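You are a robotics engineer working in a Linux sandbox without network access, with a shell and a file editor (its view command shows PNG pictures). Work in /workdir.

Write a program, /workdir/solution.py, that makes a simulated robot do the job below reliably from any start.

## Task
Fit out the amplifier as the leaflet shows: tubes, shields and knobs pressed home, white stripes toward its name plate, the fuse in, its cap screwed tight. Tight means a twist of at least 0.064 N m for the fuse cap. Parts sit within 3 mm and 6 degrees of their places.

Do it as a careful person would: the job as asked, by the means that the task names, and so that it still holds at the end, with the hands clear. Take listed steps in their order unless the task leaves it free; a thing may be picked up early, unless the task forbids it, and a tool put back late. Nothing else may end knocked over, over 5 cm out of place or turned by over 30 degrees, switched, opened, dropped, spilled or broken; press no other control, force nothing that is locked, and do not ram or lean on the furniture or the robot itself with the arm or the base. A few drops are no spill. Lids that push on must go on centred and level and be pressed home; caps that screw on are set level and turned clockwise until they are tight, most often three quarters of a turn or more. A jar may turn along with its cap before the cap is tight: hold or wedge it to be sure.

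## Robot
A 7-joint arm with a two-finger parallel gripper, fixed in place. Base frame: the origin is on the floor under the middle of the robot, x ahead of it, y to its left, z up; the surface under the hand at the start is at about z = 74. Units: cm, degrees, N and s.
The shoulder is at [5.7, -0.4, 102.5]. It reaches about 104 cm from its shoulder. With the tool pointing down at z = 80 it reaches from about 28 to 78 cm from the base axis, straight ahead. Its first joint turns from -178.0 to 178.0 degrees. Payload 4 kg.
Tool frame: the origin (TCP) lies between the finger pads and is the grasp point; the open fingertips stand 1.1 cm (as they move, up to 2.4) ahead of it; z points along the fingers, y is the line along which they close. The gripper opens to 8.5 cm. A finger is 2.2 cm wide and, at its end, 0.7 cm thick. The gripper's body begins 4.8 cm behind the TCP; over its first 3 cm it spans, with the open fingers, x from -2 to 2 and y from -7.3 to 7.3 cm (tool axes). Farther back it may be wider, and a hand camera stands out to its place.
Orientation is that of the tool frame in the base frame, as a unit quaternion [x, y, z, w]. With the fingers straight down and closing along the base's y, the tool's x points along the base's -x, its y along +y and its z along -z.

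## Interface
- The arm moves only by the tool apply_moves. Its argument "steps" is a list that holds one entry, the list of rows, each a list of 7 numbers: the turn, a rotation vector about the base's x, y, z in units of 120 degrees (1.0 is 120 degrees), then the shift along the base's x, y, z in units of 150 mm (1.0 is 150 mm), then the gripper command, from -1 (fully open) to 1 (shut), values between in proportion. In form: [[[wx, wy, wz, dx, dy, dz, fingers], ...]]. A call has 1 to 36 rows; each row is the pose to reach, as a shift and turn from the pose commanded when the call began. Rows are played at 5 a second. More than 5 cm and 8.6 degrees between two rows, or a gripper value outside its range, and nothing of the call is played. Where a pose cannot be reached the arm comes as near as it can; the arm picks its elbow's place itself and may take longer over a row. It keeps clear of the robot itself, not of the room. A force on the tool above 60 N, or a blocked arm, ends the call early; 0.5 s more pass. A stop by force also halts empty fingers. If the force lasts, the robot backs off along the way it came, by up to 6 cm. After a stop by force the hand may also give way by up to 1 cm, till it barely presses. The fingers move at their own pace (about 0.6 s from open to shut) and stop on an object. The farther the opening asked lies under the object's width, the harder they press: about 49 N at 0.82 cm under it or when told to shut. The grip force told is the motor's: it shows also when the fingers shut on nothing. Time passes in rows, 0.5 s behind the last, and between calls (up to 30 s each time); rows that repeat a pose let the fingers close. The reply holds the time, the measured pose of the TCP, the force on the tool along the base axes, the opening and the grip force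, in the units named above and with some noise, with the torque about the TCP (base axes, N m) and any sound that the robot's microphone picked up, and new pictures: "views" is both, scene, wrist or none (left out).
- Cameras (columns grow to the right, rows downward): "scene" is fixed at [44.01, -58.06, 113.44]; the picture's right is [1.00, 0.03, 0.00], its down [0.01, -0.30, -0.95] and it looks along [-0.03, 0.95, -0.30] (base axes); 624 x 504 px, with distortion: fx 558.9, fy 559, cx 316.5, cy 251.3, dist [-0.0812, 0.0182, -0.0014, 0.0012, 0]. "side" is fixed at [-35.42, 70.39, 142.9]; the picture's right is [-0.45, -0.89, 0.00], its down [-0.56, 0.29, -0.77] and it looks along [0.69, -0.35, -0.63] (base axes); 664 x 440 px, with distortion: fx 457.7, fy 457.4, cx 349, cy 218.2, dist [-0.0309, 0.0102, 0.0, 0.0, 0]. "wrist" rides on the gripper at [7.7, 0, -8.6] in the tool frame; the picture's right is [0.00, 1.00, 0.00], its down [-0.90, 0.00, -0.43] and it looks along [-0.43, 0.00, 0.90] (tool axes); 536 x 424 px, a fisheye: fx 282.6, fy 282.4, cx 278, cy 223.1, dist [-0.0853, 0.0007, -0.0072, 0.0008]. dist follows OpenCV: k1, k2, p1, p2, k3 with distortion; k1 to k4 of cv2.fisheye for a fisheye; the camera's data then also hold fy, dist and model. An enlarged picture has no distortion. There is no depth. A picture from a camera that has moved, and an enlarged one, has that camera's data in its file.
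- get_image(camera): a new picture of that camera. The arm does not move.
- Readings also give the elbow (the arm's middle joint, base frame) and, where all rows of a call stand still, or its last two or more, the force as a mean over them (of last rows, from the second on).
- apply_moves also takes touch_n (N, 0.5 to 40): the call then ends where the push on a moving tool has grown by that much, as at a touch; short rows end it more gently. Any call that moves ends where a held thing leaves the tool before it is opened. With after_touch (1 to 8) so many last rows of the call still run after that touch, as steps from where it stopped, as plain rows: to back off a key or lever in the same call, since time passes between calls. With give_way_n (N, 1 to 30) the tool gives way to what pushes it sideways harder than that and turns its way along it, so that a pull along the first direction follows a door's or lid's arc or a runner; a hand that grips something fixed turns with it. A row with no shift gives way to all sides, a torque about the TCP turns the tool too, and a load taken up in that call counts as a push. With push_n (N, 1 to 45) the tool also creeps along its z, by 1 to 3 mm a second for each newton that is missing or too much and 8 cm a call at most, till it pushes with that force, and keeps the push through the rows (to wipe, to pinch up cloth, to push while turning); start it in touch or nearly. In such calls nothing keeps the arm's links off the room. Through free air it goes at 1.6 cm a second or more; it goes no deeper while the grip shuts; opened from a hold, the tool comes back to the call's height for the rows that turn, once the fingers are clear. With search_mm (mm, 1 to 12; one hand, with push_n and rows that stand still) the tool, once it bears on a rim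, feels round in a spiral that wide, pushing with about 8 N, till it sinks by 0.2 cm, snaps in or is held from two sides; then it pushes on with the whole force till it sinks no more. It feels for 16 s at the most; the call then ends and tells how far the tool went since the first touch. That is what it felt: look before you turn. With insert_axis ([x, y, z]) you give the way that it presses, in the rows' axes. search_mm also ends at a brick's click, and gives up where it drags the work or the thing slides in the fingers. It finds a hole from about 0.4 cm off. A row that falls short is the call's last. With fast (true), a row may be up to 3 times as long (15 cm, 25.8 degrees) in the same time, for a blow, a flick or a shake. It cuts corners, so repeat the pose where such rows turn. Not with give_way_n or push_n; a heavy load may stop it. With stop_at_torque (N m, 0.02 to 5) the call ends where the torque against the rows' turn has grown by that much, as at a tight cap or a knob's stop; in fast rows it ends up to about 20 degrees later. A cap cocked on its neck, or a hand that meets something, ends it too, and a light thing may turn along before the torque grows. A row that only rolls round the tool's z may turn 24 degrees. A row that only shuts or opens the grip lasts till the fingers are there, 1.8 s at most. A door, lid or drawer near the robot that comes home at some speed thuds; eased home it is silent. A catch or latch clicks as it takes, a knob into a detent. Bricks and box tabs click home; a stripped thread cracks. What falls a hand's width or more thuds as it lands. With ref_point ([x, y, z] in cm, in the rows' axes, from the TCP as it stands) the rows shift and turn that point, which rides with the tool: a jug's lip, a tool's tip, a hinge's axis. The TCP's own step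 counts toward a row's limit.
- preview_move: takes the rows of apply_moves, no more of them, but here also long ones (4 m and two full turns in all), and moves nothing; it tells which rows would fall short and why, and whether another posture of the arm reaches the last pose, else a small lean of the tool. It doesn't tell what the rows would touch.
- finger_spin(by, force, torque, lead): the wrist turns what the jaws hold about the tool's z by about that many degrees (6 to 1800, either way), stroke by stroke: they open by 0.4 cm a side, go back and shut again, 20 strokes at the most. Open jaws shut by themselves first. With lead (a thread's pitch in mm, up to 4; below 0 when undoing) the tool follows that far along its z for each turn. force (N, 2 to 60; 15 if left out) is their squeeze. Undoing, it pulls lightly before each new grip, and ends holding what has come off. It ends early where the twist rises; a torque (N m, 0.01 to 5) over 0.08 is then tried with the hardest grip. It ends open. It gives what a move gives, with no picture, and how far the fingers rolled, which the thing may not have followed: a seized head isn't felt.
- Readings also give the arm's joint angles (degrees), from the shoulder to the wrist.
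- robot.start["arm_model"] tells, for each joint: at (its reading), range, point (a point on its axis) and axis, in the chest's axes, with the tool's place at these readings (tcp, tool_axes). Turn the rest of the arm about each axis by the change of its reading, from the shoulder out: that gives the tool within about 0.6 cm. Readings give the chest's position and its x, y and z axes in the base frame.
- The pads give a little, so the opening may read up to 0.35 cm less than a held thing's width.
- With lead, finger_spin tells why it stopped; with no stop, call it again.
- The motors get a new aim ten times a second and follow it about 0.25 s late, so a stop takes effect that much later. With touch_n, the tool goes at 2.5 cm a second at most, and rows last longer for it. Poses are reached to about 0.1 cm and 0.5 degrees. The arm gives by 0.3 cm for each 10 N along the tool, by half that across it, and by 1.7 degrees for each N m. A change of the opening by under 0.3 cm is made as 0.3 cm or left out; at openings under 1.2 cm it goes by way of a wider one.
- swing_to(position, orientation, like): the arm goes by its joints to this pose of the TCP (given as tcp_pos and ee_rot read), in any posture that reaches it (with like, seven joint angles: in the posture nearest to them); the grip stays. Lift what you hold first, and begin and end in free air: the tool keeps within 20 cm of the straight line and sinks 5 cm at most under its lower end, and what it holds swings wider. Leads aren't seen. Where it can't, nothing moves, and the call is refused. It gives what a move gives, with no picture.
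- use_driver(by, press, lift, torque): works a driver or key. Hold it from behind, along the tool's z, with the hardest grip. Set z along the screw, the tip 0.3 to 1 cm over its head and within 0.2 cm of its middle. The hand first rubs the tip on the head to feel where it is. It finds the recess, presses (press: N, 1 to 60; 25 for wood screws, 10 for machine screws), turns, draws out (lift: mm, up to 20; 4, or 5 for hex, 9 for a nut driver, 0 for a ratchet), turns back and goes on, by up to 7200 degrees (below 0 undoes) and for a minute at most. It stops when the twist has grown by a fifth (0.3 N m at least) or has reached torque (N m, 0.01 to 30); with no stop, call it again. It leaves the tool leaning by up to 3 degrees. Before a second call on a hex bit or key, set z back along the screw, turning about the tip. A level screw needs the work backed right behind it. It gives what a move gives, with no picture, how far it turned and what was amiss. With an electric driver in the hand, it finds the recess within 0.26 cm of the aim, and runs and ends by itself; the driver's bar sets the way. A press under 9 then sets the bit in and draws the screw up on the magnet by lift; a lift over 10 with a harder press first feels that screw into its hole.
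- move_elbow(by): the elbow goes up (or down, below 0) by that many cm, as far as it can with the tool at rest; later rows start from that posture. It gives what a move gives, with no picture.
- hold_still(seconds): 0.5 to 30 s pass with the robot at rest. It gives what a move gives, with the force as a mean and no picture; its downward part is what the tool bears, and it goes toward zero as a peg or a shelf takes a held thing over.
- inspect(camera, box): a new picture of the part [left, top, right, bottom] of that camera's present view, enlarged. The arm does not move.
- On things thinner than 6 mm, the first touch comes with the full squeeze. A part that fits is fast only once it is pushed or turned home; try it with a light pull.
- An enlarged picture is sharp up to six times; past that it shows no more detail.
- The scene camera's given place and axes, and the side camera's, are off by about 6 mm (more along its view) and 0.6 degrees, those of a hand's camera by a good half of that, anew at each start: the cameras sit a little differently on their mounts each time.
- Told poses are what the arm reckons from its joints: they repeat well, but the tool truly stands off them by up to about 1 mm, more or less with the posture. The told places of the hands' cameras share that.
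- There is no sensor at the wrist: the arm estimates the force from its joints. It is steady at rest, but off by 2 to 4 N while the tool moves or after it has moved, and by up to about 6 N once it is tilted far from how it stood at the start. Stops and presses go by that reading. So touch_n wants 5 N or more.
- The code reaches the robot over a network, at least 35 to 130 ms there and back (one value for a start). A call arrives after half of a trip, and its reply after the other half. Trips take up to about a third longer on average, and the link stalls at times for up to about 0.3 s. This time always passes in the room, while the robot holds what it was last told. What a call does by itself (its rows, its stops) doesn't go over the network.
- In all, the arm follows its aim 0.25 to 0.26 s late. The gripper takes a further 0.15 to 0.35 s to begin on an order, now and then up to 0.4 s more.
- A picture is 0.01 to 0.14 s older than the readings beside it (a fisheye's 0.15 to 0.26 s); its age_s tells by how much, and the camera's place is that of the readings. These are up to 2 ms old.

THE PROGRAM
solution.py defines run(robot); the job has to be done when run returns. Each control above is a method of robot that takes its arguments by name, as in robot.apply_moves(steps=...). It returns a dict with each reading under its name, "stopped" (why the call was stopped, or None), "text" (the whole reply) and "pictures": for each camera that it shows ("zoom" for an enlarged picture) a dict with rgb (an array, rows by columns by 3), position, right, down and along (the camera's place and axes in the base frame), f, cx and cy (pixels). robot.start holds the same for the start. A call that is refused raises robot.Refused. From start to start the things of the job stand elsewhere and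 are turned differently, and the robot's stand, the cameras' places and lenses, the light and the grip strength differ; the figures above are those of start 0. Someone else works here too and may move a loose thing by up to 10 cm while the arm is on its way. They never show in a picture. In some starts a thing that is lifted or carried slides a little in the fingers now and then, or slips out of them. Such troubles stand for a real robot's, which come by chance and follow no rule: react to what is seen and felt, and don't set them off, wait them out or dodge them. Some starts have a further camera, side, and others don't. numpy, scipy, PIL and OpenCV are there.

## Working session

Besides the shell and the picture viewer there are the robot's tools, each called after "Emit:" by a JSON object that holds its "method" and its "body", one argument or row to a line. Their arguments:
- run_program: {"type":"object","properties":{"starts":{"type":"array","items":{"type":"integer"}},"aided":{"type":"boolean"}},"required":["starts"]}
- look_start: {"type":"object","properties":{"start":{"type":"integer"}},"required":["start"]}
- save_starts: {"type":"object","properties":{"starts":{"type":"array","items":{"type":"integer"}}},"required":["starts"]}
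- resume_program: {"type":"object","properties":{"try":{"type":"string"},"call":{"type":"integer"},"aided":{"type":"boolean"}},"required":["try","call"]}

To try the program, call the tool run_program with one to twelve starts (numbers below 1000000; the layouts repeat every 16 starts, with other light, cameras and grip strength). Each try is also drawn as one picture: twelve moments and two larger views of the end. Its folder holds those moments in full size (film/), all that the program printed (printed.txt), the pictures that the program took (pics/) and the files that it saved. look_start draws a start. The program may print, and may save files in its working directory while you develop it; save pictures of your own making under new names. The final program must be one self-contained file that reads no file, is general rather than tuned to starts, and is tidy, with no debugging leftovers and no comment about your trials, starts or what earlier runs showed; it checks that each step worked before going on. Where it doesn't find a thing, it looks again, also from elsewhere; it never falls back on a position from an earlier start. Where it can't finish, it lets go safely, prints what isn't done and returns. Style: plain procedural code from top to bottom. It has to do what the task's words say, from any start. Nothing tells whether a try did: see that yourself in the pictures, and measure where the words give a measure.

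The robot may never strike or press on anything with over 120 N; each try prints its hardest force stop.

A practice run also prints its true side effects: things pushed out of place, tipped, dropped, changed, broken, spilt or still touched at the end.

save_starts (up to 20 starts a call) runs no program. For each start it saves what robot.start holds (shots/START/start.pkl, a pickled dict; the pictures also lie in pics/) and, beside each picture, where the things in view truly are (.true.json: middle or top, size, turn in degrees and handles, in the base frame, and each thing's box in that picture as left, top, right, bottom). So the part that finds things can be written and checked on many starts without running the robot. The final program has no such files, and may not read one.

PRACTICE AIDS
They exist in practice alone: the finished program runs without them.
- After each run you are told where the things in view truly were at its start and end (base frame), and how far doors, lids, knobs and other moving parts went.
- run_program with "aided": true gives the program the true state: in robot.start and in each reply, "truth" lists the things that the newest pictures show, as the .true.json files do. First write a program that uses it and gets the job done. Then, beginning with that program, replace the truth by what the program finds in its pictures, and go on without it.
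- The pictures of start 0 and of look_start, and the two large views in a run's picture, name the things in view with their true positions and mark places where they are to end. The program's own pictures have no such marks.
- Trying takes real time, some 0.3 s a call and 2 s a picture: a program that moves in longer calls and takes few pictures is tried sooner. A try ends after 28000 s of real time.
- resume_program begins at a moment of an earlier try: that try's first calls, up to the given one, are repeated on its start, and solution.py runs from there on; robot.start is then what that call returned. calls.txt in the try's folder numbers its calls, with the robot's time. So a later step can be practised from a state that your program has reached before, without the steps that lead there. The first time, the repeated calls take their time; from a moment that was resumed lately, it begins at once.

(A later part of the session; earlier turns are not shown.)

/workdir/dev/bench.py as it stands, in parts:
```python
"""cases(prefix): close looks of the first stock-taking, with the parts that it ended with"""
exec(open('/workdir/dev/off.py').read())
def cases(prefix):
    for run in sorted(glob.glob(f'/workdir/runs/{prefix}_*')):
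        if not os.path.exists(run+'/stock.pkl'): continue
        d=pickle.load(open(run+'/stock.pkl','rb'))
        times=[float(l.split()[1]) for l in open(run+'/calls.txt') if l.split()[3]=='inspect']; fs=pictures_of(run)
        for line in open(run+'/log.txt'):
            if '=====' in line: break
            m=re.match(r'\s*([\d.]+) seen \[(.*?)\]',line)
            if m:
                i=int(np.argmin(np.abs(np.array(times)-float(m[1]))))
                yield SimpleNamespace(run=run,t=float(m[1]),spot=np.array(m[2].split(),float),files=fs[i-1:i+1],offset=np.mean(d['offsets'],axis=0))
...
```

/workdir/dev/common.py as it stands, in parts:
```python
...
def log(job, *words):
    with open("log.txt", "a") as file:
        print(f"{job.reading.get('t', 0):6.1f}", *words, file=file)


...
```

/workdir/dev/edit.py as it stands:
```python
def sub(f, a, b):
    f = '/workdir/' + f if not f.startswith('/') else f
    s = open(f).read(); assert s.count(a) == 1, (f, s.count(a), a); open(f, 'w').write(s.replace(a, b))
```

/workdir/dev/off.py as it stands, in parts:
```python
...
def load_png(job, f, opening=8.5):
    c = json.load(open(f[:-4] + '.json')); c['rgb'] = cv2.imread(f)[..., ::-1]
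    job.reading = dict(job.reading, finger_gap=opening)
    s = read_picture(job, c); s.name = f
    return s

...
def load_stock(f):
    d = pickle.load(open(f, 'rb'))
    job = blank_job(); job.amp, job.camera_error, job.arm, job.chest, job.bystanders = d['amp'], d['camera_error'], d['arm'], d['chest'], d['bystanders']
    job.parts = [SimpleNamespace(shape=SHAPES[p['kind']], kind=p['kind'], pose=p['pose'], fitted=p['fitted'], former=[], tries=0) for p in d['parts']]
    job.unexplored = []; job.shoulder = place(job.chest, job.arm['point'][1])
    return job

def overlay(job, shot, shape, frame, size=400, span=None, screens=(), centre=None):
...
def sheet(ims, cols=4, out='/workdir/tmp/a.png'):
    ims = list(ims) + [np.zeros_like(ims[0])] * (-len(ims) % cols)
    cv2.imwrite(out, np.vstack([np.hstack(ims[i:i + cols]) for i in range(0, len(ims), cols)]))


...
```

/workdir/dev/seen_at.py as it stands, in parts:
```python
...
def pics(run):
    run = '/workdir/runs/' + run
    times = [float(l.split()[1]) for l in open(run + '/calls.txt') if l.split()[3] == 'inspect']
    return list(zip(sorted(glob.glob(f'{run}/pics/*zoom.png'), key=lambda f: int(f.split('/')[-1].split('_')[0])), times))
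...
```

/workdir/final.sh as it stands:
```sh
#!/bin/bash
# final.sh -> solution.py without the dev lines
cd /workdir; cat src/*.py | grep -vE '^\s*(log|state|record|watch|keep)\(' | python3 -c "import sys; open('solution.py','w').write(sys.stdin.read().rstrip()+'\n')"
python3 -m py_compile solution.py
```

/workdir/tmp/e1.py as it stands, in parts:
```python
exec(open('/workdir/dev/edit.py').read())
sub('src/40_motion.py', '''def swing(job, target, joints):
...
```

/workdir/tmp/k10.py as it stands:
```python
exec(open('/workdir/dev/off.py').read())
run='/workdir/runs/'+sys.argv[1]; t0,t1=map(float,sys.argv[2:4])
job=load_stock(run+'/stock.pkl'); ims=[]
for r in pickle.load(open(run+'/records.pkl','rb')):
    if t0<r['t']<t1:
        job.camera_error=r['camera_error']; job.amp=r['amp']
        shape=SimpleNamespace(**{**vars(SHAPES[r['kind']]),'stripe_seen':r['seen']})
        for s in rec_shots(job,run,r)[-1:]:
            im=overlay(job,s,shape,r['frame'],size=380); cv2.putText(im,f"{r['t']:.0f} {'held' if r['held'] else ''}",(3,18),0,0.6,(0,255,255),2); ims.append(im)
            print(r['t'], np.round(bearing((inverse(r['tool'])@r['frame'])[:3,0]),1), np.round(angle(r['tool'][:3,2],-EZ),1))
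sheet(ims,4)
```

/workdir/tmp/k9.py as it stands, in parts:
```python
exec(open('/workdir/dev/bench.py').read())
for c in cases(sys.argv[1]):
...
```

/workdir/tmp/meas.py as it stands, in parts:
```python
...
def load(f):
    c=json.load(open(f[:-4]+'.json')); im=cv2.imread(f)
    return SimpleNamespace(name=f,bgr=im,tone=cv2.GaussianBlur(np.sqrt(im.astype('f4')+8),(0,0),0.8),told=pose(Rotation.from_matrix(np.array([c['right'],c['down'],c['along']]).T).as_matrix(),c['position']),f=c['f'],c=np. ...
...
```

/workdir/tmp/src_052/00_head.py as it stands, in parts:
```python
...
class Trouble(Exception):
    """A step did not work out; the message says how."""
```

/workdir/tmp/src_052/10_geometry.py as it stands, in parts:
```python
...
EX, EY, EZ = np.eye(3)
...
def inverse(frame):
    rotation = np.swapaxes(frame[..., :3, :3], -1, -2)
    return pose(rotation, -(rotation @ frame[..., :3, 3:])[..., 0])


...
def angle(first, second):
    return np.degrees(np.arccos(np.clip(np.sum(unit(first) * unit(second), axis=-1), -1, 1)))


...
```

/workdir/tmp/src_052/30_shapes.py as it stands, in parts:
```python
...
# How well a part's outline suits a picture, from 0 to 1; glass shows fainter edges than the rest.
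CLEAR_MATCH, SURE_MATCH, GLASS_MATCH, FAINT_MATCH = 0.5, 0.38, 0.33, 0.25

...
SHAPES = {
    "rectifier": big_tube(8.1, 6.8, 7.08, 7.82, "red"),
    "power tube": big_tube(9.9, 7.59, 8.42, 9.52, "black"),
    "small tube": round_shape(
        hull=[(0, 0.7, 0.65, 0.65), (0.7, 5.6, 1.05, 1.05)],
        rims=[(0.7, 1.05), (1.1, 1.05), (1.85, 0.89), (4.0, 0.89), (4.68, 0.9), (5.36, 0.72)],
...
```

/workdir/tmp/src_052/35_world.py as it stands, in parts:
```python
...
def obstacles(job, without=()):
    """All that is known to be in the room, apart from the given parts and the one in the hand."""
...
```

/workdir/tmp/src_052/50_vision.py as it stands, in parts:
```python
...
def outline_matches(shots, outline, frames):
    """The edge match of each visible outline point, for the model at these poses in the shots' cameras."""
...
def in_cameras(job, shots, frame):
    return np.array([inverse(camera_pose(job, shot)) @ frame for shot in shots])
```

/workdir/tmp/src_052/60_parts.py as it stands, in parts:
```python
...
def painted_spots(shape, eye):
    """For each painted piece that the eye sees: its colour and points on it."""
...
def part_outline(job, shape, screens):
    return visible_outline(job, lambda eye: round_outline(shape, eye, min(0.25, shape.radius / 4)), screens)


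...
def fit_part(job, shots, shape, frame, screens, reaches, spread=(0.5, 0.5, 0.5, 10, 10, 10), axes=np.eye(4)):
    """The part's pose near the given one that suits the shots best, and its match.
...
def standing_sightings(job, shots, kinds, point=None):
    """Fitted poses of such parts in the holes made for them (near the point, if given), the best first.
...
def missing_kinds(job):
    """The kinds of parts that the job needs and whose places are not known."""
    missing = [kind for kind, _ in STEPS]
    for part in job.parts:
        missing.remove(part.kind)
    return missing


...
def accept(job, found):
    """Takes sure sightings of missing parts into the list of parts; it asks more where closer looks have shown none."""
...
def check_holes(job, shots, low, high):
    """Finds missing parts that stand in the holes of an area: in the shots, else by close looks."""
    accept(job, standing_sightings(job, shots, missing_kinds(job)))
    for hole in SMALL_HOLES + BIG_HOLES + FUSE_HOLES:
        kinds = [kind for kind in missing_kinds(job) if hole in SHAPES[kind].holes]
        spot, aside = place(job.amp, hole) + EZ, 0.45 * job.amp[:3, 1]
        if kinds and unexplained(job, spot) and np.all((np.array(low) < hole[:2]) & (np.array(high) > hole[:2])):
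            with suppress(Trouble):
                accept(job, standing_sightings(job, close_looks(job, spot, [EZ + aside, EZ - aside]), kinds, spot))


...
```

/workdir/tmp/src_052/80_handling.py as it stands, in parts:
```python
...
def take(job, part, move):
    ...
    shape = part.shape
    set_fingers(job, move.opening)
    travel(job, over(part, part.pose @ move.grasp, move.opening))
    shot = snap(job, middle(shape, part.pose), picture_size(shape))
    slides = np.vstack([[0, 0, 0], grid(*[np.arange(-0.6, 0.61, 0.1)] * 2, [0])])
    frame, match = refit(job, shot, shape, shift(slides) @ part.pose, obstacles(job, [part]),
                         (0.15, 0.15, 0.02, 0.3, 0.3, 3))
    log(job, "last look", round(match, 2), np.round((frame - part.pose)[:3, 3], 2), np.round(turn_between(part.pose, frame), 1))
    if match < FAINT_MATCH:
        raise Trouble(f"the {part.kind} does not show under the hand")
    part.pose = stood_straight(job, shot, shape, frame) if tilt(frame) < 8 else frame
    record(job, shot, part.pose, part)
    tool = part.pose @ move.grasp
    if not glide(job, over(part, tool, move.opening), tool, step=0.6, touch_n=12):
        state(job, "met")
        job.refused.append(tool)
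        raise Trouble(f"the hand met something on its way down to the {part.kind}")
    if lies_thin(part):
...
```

View /workdir/tmp/a.png

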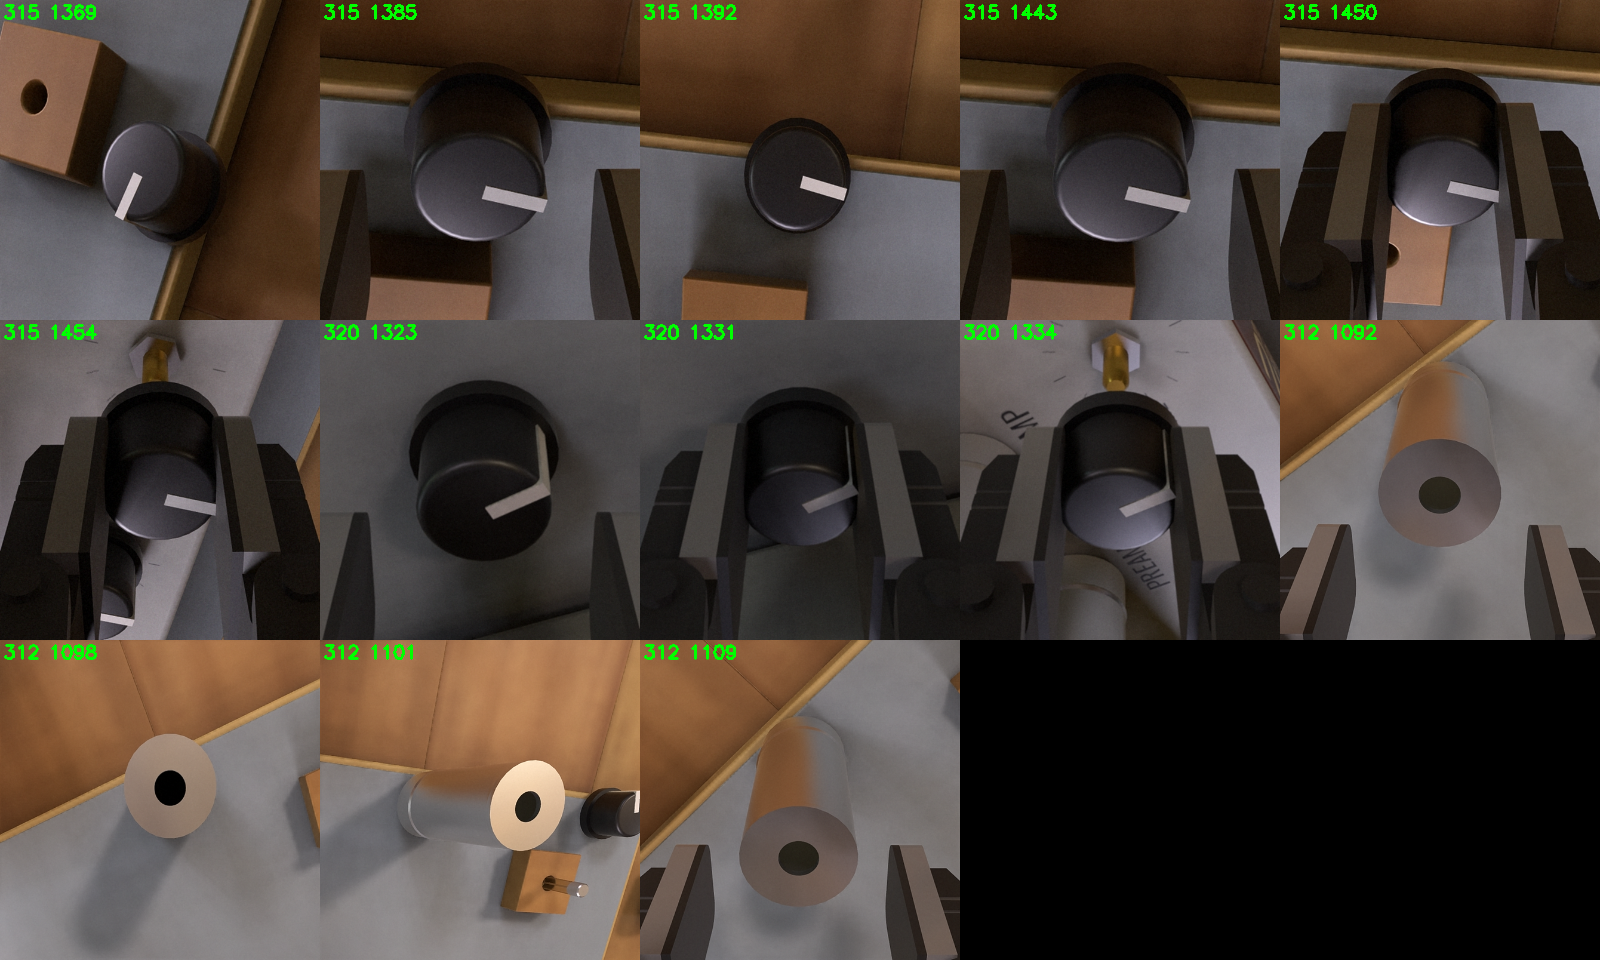

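```bash
cd /workdir && python3 - <<'EOF'
import glob,re
rows={'last':[], 'held':[], 'check':[]}
for run in sorted(glob.glob('runs/0[2-5]*')):
    if run[5:8]<'021': continue
    try: L=[l.split() for l in open(run+'/log.txt')]
    except: continue
    k=''
    for i,w in enumerate(L):
        if len(w)<3: continue
        if w[1]=='=====': k=' '.join(x for x in w[2:4] if x.isalpha())
        if w[1] in rows:
            try: v=float(w[3] if w[1]=='last' else w[2])
            except: continue
            nxt=next((' '.join(x[1:6]) for x in L[i+1:i+4] if x[1] in('located','shut')),'')
            nxt2=next((' '.join(x[1:4]) for x in L[i+1:i+5] if x[1]=='better'),'')
            rows[w[1]].append((v,k,run[5:8]+run[-4:],w[0],nxt if w[1]=='last' else '',nxt2 if w[1]=='last' else ''))
for n,r in rows.items():
    print(n,len(r))
    for x in sorted(r):
        if -0.15<x[0]<0.33: print('  ',*x)
EOF
```

```text
last 2021
   -0.02 shield 021rt17 994.5 located shield 0.01 0.09 better 0.08 5.39
   -0.01 rectifier 050t289 344.5 located rectifier -0.37 0.18 better 0.2 10.53
   0.0 fuse 029t130 382.4 located fuse 0.41 0.09 
   0.01 shield 030t149 984.0 located shield 0.01 0.06 better 0.19 7.48
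   0.01 shield 050t293 1322.3 located shield 0.0 0.1 better 0.2 5.75
   0.02 shield 021rt27 800.5 located shield 0.02 0.14 better 0.12 6.26
   0.03 shield 030t155 2263.8 located shield 0.02 0.16 better 0.3 3.7
   0.06 shield 052t312 1091.5 located shield 0.07 0.17 better 0.79 1.0
   0.09 small tube 022rt45 1258.3 located small tube 0.14 0.2 
   0.17 fuse 030t147 2890.7 located fuse 0.48 0.08 
   0.2 fuse 030t151 1997.0 located fuse 0.43 0.05 
   0.2 fuse 030t151 2014.4 located fuse 0.41 0.06 
   0.2 fuse 030t151 2050.0 located fuse 0.42 0.05 
   0.2 fuse 030t151 2172.6  
   0.21 fuse 030t151 1944.9 located fuse 0.5 0.04 
   0.21 fuse 030t151 1978.8 located fuse 0.43 0.04 
   0.21 fuse 030t151 2032.2 located fuse 0.41 0.06 
   0.21 fuse 030t151 2067.8 located fuse 0.43 0.08 
   0.21 fuse 030t151 2085.2 located fuse 0.42 0.07 
   0.21 fuse 030t151 2102.8 located fuse 0.41 0.04 
   0.21 knob 052t315 1423.8 located knob 0.53 0.05 
   0.22 fuse 030t151 1960.9 located fuse 0.43 0.07 
   0.22 knob 052t315 1404.2 located knob 0.49 0.06 
   0.23 fuse 030t151 2156.2 located fuse 0.5 0.04 
   0.24 fuse 030t151 2120.6 located fuse 0.43 0.05 
   0.24 fuse 030t151 2138.5 located fuse 0.41 0.06 
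   0.25 knob 052t315 1384.8 located knob 0.52 0.12 
   0.26 knob 052t315 1443.2 shut 2.07 43.9 [-1.3, -1.7, 
   0.28 knob 028t115 1482.6 shut 2.04 42.4 [-1.8, 0.6, 
   0.28 power tube 027t100 482.1 shut 3.18 48.1 [-2.4, 1.8, 
   0.31 knob 021rt30 1430.6 shut 2.08 36.7 [1.1, -0.1, 
   0.31 power tube 030t158 468.2 shut 3.2 44.6 [2.8, 2.8, 
   0.31 rectifier 050t293 691.3 shut 3.2 39.8 [2.3, 0.0, 
   0.31 rectifier 051t300 368.9 shut 3.14 40.1 [0.7, -2.0, 
   0.32 power tube 021rt25 487.5 shut 3.19 43.2 [1.0, -3.3, 
held 3901
   0.04 shield 028t115 1005.2  
   0.06 power tube 030t153 566.6  
   0.17 power tube 021rt25 509.0  
   0.17 power tube 027t105 498.7  
   0.17 power tube 028t124 460.4  
   0.18 knob 028t115 1543.4  
   0.2 knob 052t315 1450.5  
   0.21 knob 052t320 1330.8  
   0.22 power tube 028t123 566.6  
   0.22 power tube 030t156 509.1  
   0.23 knob 028t115 1490.0  
   0.23 power tube 022rt45 683.4  
   0.23 power tube 028t115 526.3  
   0.23 power tube 052t313 581.1  
   0.24 power tube 030t151 947.8  
   0.24 power tube 052t313 515.9  
   0.25 knob 051t302 1425.3  
   0.25 power tube 022rt45 629.3  
   0.25 power tube 050t297 498.2  
   0.25 shield 028t115 990.3  
   0.26 fuse 029t139 449.3  
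   0.26 fuse cap 050t291 1413.4  
   0.26 shield 027t100 966.2  
   0.27 knob 052t315 1454.2  
   0.27 knob 052t320 1334.3  
   0.27 power tube 021rt25 443.1  
   0.27 power tube 021rt27 499.6  
   0.27 power tube 022rt26 506.1  
   0.27 power tube 022rt29 475.9  
   0.27 power tube 030t147 1766.5  
   0.27 power tube 051t300 542.3  
   0.27 power tube 051t310 567.0  
   0.28 knob 050t289 1458.8  
   0.28 power tube 022rt29 428.3  
   0.28 power tube 030t153 513.2  
   0.28 shield 027t100 855.5  
   0.28 shield 051t305 938.0  
   0.29 power tube 021rt25 453.3  
   0.29 power tube 022rt44 473.3  
   0.29 power tube 050t295 474.5  
   0.29 power tube 052t316 500.9  
   0.29 shield 021rt19 838.0  
   0.29 shield 028t127 830.4  
   0.3 fuse 029t139 321.4  
   0.3 fuse 029t141 584.7  
   0.3 fuse cap 030t153 2081.8  
   0.3 knob 028t115 1493.7  
   0.3 power tube 027t105 434.6  
   0.3 power tube 050t295 487.3  
   0.3 power tube 052t315 556.2  
   0.31 fuse 029t141 582.3  
   0.31 fuse cap 028t122 1398.9  
   0.31 knob 021rt30 1448.5  
   0.31 knob 027rt96 1305.5  
   0.31 knob 050t289 1530.3  
   0.31 power tube 051t308 485.8  
   0.31 secure shield 021rt27 225.9  
   0.31 shield 030t151 1467.4  
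   0.31 shield 052t319 1047.0  
   0.32 fuse 029t139 357.8  
   0.32 knob 050t299 1439.9  
   0.32 power tube 022rt28 491.6  
   0.32 power tube 022rt45 983.0  
   0.32 power tube 034t271 535.8  
   0.32 shield 022rt31 1173.5  
   0.32 shield 027rt96 902.2  
check 1117
   0.31 rectifier 022rt26 349.4  
   0.31 rectifier 027t102 376.6  
   0.32 power tube 052t316 570.3  
   0.32 rectifier 050t291 512.7  
```

```bash
cd /workdir && cat > tmp/k13.py <<'EOF'
exec(open('/workdir/dev/bench.py').read())
sys.path.insert(0,'/workdir/dev'); import seen_at
ims=[]
for name,t0,t1 in (('052_start317',261,268.3),('052_start317',281,289.8),('052_start319',279,287)):
    run='/workdir/runs/'+name; d=pickle.load(open(run+'/stock.pkl','rb')); job=load_stock(run+'/stock.pkl'); job.offset=np.mean(d['offsets'],axis=0)
    job.parts=[p for p in job.parts if p.kind!='rectifier']
    for f,t in seen_at.pics(name):
        if t0<t<t1:
            s=load_png(job,f)
            for m,k,fr in standing_sightings(job,[s],['rectifier'])[:2]:
                things=obstacles(job); sh=SHAPES[k]
                f2,m2=fit_part(job,[s],sh,fr,things,[0.25,0.15,0.1],(0.1,0.1,0.03,0.7,0.7,1))
                seen=in_cameras(job,[s],f2); e=outline_matches([s],part_outline(job,sh,things),seen)
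                print(name,t,round(m,2),np.round((inverse(job.amp)@fr)[:2,3],1),'edges',round(e.sum()/(len(e)+8),2),len(e),'slant',round(angle((s.told-fr)[:3,3],EZ)),[(c,len(p)) for c,p in painted_spots(sh,inverse(seen[0])[:3,3])])
                im=overlay(job,s,sh,f2,size=360,screens=things); cv2.putText(im,f"{name[-3:]} {m:.2f}",(3,18),0,0.6,(0,255,255),2); ims.append(im)
sheet(ims,3)
EOF
python3 tmp/k13.py
```

```text
Traceback (most recent call last):
  File "/workdir/tmp/k13.py", line 16, in <module>
    sheet(ims,3)
    ~~~~~^^^^^^^
  File "<string>", line 66, in sheet
IndexError: list index out of range
```

View /workdir/tmp/a.png

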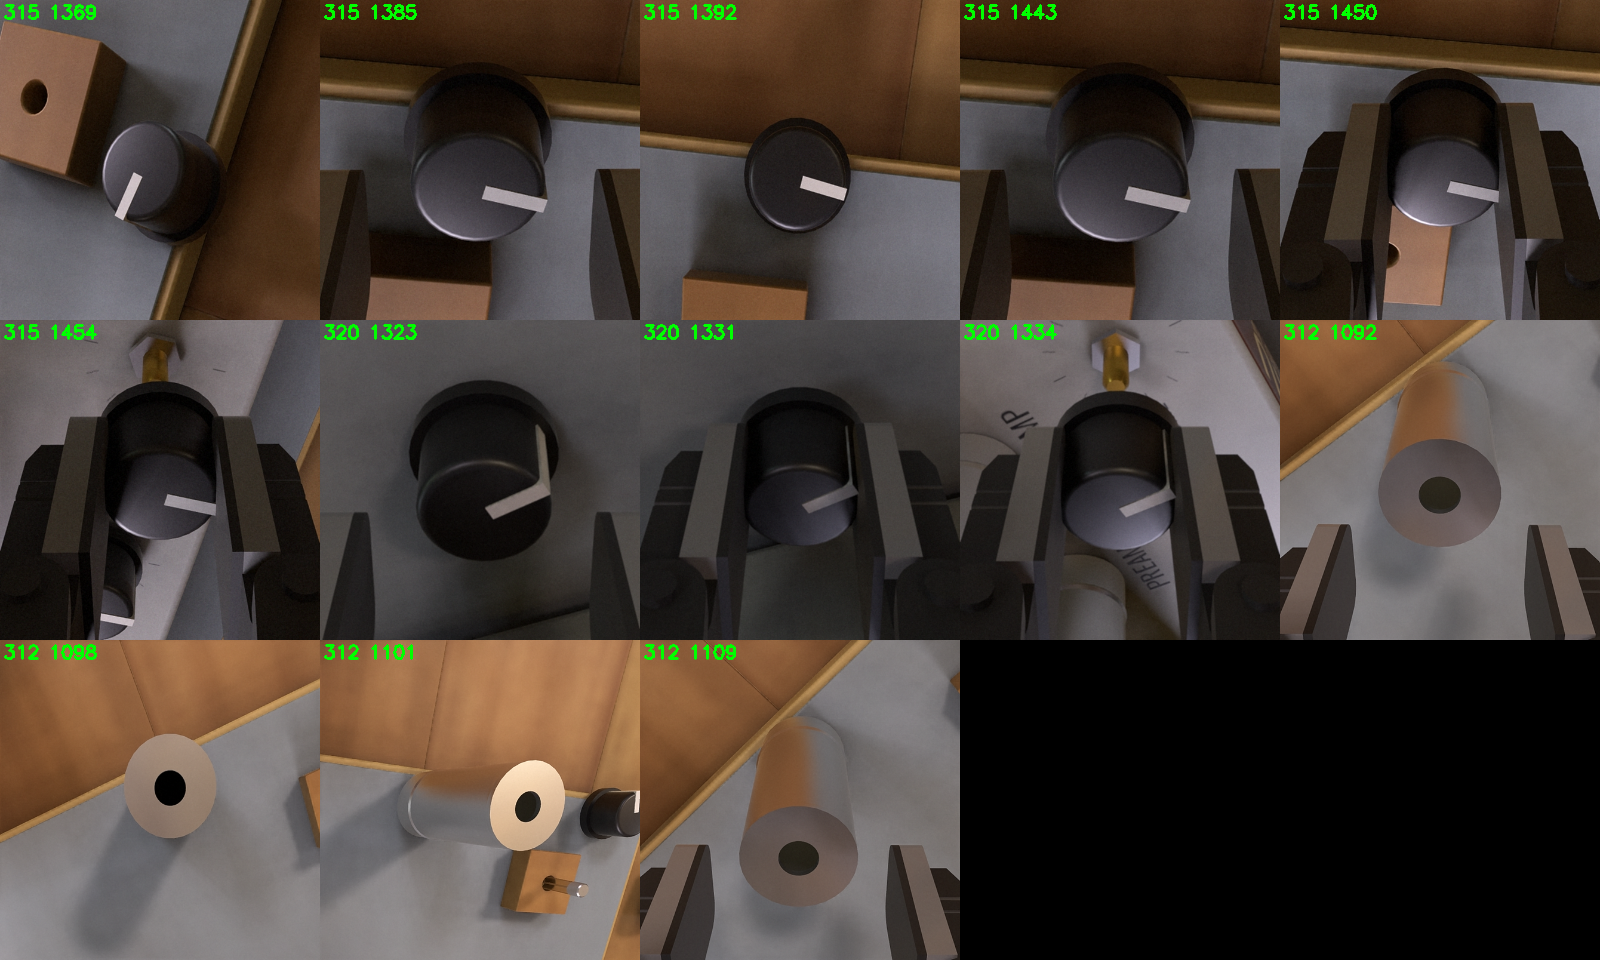

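```bash
cd /workdir && awk '$1>255 && $1<345' runs/052_start317/log.txt | cut -c1-170; python3 - <<'EOF'
import sys; sys.path.insert(0,'dev'); import seen_at
print([(f.split('/')[-1],t) for f,t in seen_at.pics('052_start317') if 255<t<300])
print([(f.split('/')[-1],t) for f,t in seen_at.pics('052_start319') if 270<t<300])
EOF
```

```text
 256.5 shut 3.13 35.6 [-0.9, 0.4, 3.4] [0.01 0.   0.04]
 259.1 held 0.59 foot [0.02 0.03 0.04] turn [ 0.1  0.1 -0.5]
 260.6 text ['chest position: [0.01, -0.0, 102.47]', 'chest axes: [[1.0, 0.0, 0.0], [0.0, 1.0, 0.0], [0.0, 0.0, 1.0]]', 'stopped in row 2: the held thing left the tool; t
 260.6 TROUBLE the rectifier slipped out of the fingers
 268.2 found rectifier 0.35 foot [-31.5, -7.5, 75.6] tilt 0.0 az 0 spin -0.0
 268.2 listed []
 268.2 combed 0 []
 280.7 located rectifier -0.41 0.12
 280.7 better -0.2 7.84 105.0
 280.7 TROUBLE the rectifier is not where it was
 289.7 found rectifier 0.34 foot [-31.5, 0.0, 75.6] tilt 0.0 az 0 spin -0.0
 289.7 listed []
 289.7 combed 0 []
 296.9 located rectifier -0.39 0.11
 296.9 better -0.21 7.13 111.0
 296.9 TROUBLE the rectifier is not where it was
 329.1 seen [-20.4  11.1  76.2] []
 340.1 found rectifier 0.56 foot [-44.35, 1.82, 75.63] tilt 89.7 az 83 spin 154.2
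 340.1 seen [-42.9   9.   75. ] [('rectifier', np.float64(0.56)), ('rectifier', np.float64(0.56)), ('rectifier', np.float64(0.56)), ('rectifier', np.float64(0.56)), ('rec
 340.1 listed []
 340.1 combed 0 []
[('171_zoom.png', 259.1), ('179_zoom.png', 268.3), ('182_zoom.png', 274.8), ('185_zoom.png', 280.8), ('191_zoom.png', 289.8), ('194_zoom.png', 292.9), ('197_zoom.png', 297.0)]
[('176_zoom.png', 273.6), ('179_zoom.png', 278.2), ('185_zoom.png', 287.0), ('188_zoom.png', 291.3), ('191_zoom.png', 296.3)]
```

```bash
cd /workdir && sed -i "s/261,268.3/261,268.5/; s/281,289.8/282,290/; s/279,287/279,287.2/" tmp/k13.py && python3 tmp/k13.py
```

```text
052_start317 268.3 0.36 [-31.5  -7.5] edges 0.36 120 slant 18 []
052_start317 289.8 0.34 [-31.5   0. ] edges 0.34 108 slant 12 []
052_start319 287.0 0.36 [-31.5   0. ] edges 0.36 98 slant 15 []
```

View /workdir/tmp/a.png

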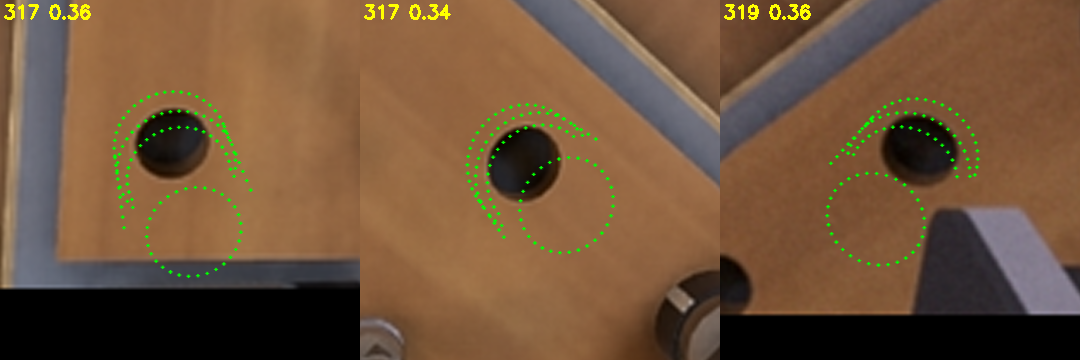

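```bash
cd /workdir && python3 - <<'EOF'
exec(open('dev/edit.py').read())
sub('src/30_shapes.py','''CLEAR_MATCH, SURE_MATCH, GLASS_MATCH, FAINT_MATCH = 0.5, 0.38, 0.33, 0.25''','''CLEAR_MATCH, SURE_MATCH, GLASS_MATCH, FAINT_MATCH, LEAST_MATCH = 0.5, 0.38, 0.33, 0.25, 0.13''')
sub('src/60_parts.py','''    accept(job, standing_sightings(job, shots, missing_kinds(job)))
''','''    accept(job, [seen for seen in standing_sightings(job, shots, missing_kinds(job)) if seen[0] > SURE_MATCH])
''')
sub('src/80_handling.py','''    if match < FAINT_MATCH:
        raise Trouble(f"the {part.kind} does not show under the hand")''','''    if match < LEAST_MATCH:
        raise Trouble(f"the {part.kind} does not show under the hand")''')
EOF
awk '$1>1050 && $1<1095' runs/052_start312/log.txt | cut -c1-170; python3 tmp/k10.py 052_start312 1050 1110
```

```text
1053.5 shut 2.89 43.7 [0.0, 0.2, 0.4] [ 0.01 -0.03 -0.01]
1055.6 held 0.75 foot [0.02 0.03 0.02] turn [-0.1  0.  -0.3]
1066.8 held 0.41 foot [-0.01  0.    1.47] turn [ 0.  -0.7  0. ]
1070.5 touch [33.52, -0.02, 74.92] F [-3.2, -0.3, -1.1] T [0.27, 0.04, -0.15] gap 2.81 stop: None []
1073.4 move: pitch 0 cost 2.5 open 1.1 to [ 5.5 -1.8 80.2] tilt 0
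1091.5 last look 0.06 [-0.03 -0.15 -0.  ] [ 0. -0. -0.]
1091.5 TROUBLE the shield does not show under the hand
1055.6 -1.8 20.1
1066.8 -1.7 69.9
1101.3 -37.7 15.9
1109.0 -89.8 0.2
```

View /workdir/tmp/a.png

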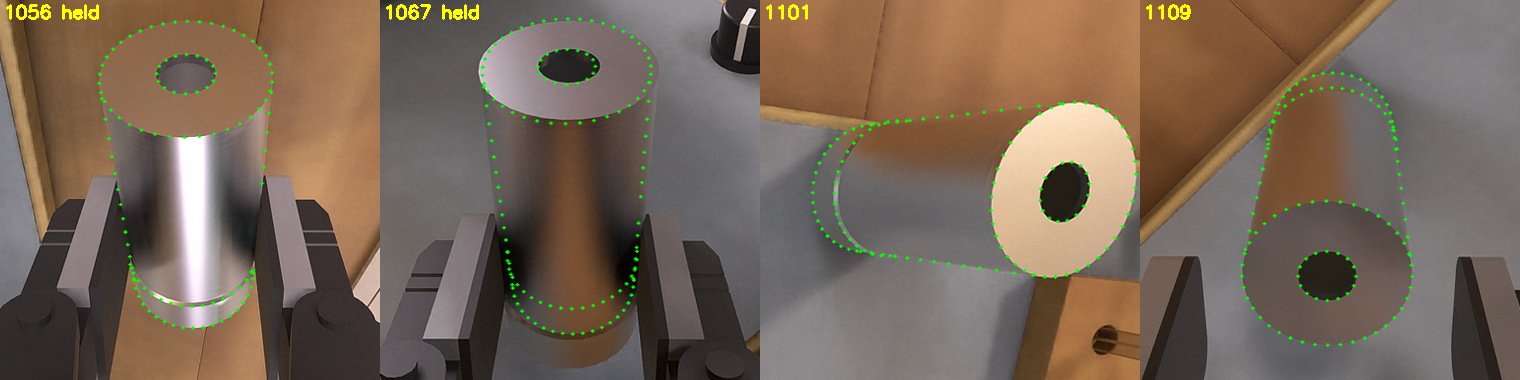

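```bash
cd /workdir && ./final.sh && wc -l solution.py && awk 'length>120{print FILENAME": "FNR": "length}' solution.py; python3 tmp/unused.py; grep -nE "\b(log|state|keep|record|watch|where)\(|pickle|open\(|truth|TODO|print\(" solution.py | grep -v "np\.\(log\|where\)"; grep -n "#" solution.py | cut -c1-150; python3 -m pyflakes solution.py 2>&1 | head; cp solution.py tmp/final_053.py; cp -r src tmp/src_053
```

```text
2070 solution.py
unused top-level run
swing unused {None}
socket_edges unused {'eye'}
align_amplifier unused {'eye'}
find_polygon unused {'eye'}
['aim', 'amp', 'arm', 'at_rest', 'bystanders', 'camera_error', 'chest', 'heard', 'held', 'in_hand', 'lens', 'losses', 'lost_near', 'offsets', 'opening', 'parts', 'reading', 'refused', 'robot', 'shoulder', 'slant', 'troubled', 'unexplored']
425:        print(f"Setback: {trouble}.")
2067:        print("The amplifier is fitted out.")
2069:        print(f"Stopped: {trouble}. Not fitted: {', '.join(kind for kind, _ in steps)}.")
21:# ---------------------------------------------------------------- geometry
108:# ---------------------------------------------------------------- the arm's joints
111:# For each joint, the range that it works well in and how many degrees beyond it cost one unit.
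112:# Past the first joint's range, the upper arm has to dodge the mast on the robot's stand; the steeper it is, the sooner.
160:# ---------------------------------------------------------------- the things and their sizes
162:# The amplifier's frame lies on the floor under the middle of the chassis; the name plate faces its -y.
166:FURNITURE = [((-200, -54.5), (-200, -19.8), 89.5), ((-200, -60), (-8, 80), 112)]  # the cabinet and plant by the table
177:# How well a part's outline suits a picture, from 0 to 1; glass shows fainter edges than the rest.
214:# A part's origin is the middle of its foot, and its stripe faces its -y. grip: between which
215:# heights it may be held; holes: where it can stand, sink: how deep; seat: its foot's height when it is home.
246:# Fittings have their origin at their top.
256:# The leaflet's steps: the kind of part and the fitting that it goes to.
260:CAP_TRAVEL, CAP_PITCH, CAP_TORQUE = 0.45, 1.5, 0.15  # cm of thread, mm a turn, N m
261:DOWN = 0.48  # a part that stands higher than this over its seat is stuck on a rim
264:# The hand camera's place on the tool, as its readings give it.
269:# ---------------------------------------------------------------- obstacles
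412:# ---------------------------------------------------------------- moving
592:# ---------------------------------------------------------------- pictures
699:# ---------------------------------------------------------------- fitting outlines to pictures
861:# ---------------------------------------------------------------- finding the amplifier
1010:# ---------------------------------------------------------------- finding the parts
1398:# ---------------------------------------------------------------- stripes
1451:# ---------------------------------------------------------------- choosing grasps
1637:        part.pose = end_for_end(part.shape, part.pose)  # a fuse's ends are alike
1650:# ---------------------------------------------------------------- handling a part
1885:# ---------------------------------------------------------------- fitting a part
2029:# ---------------------------------------------------------------- the job
python3.13: No module named pyflakes
```

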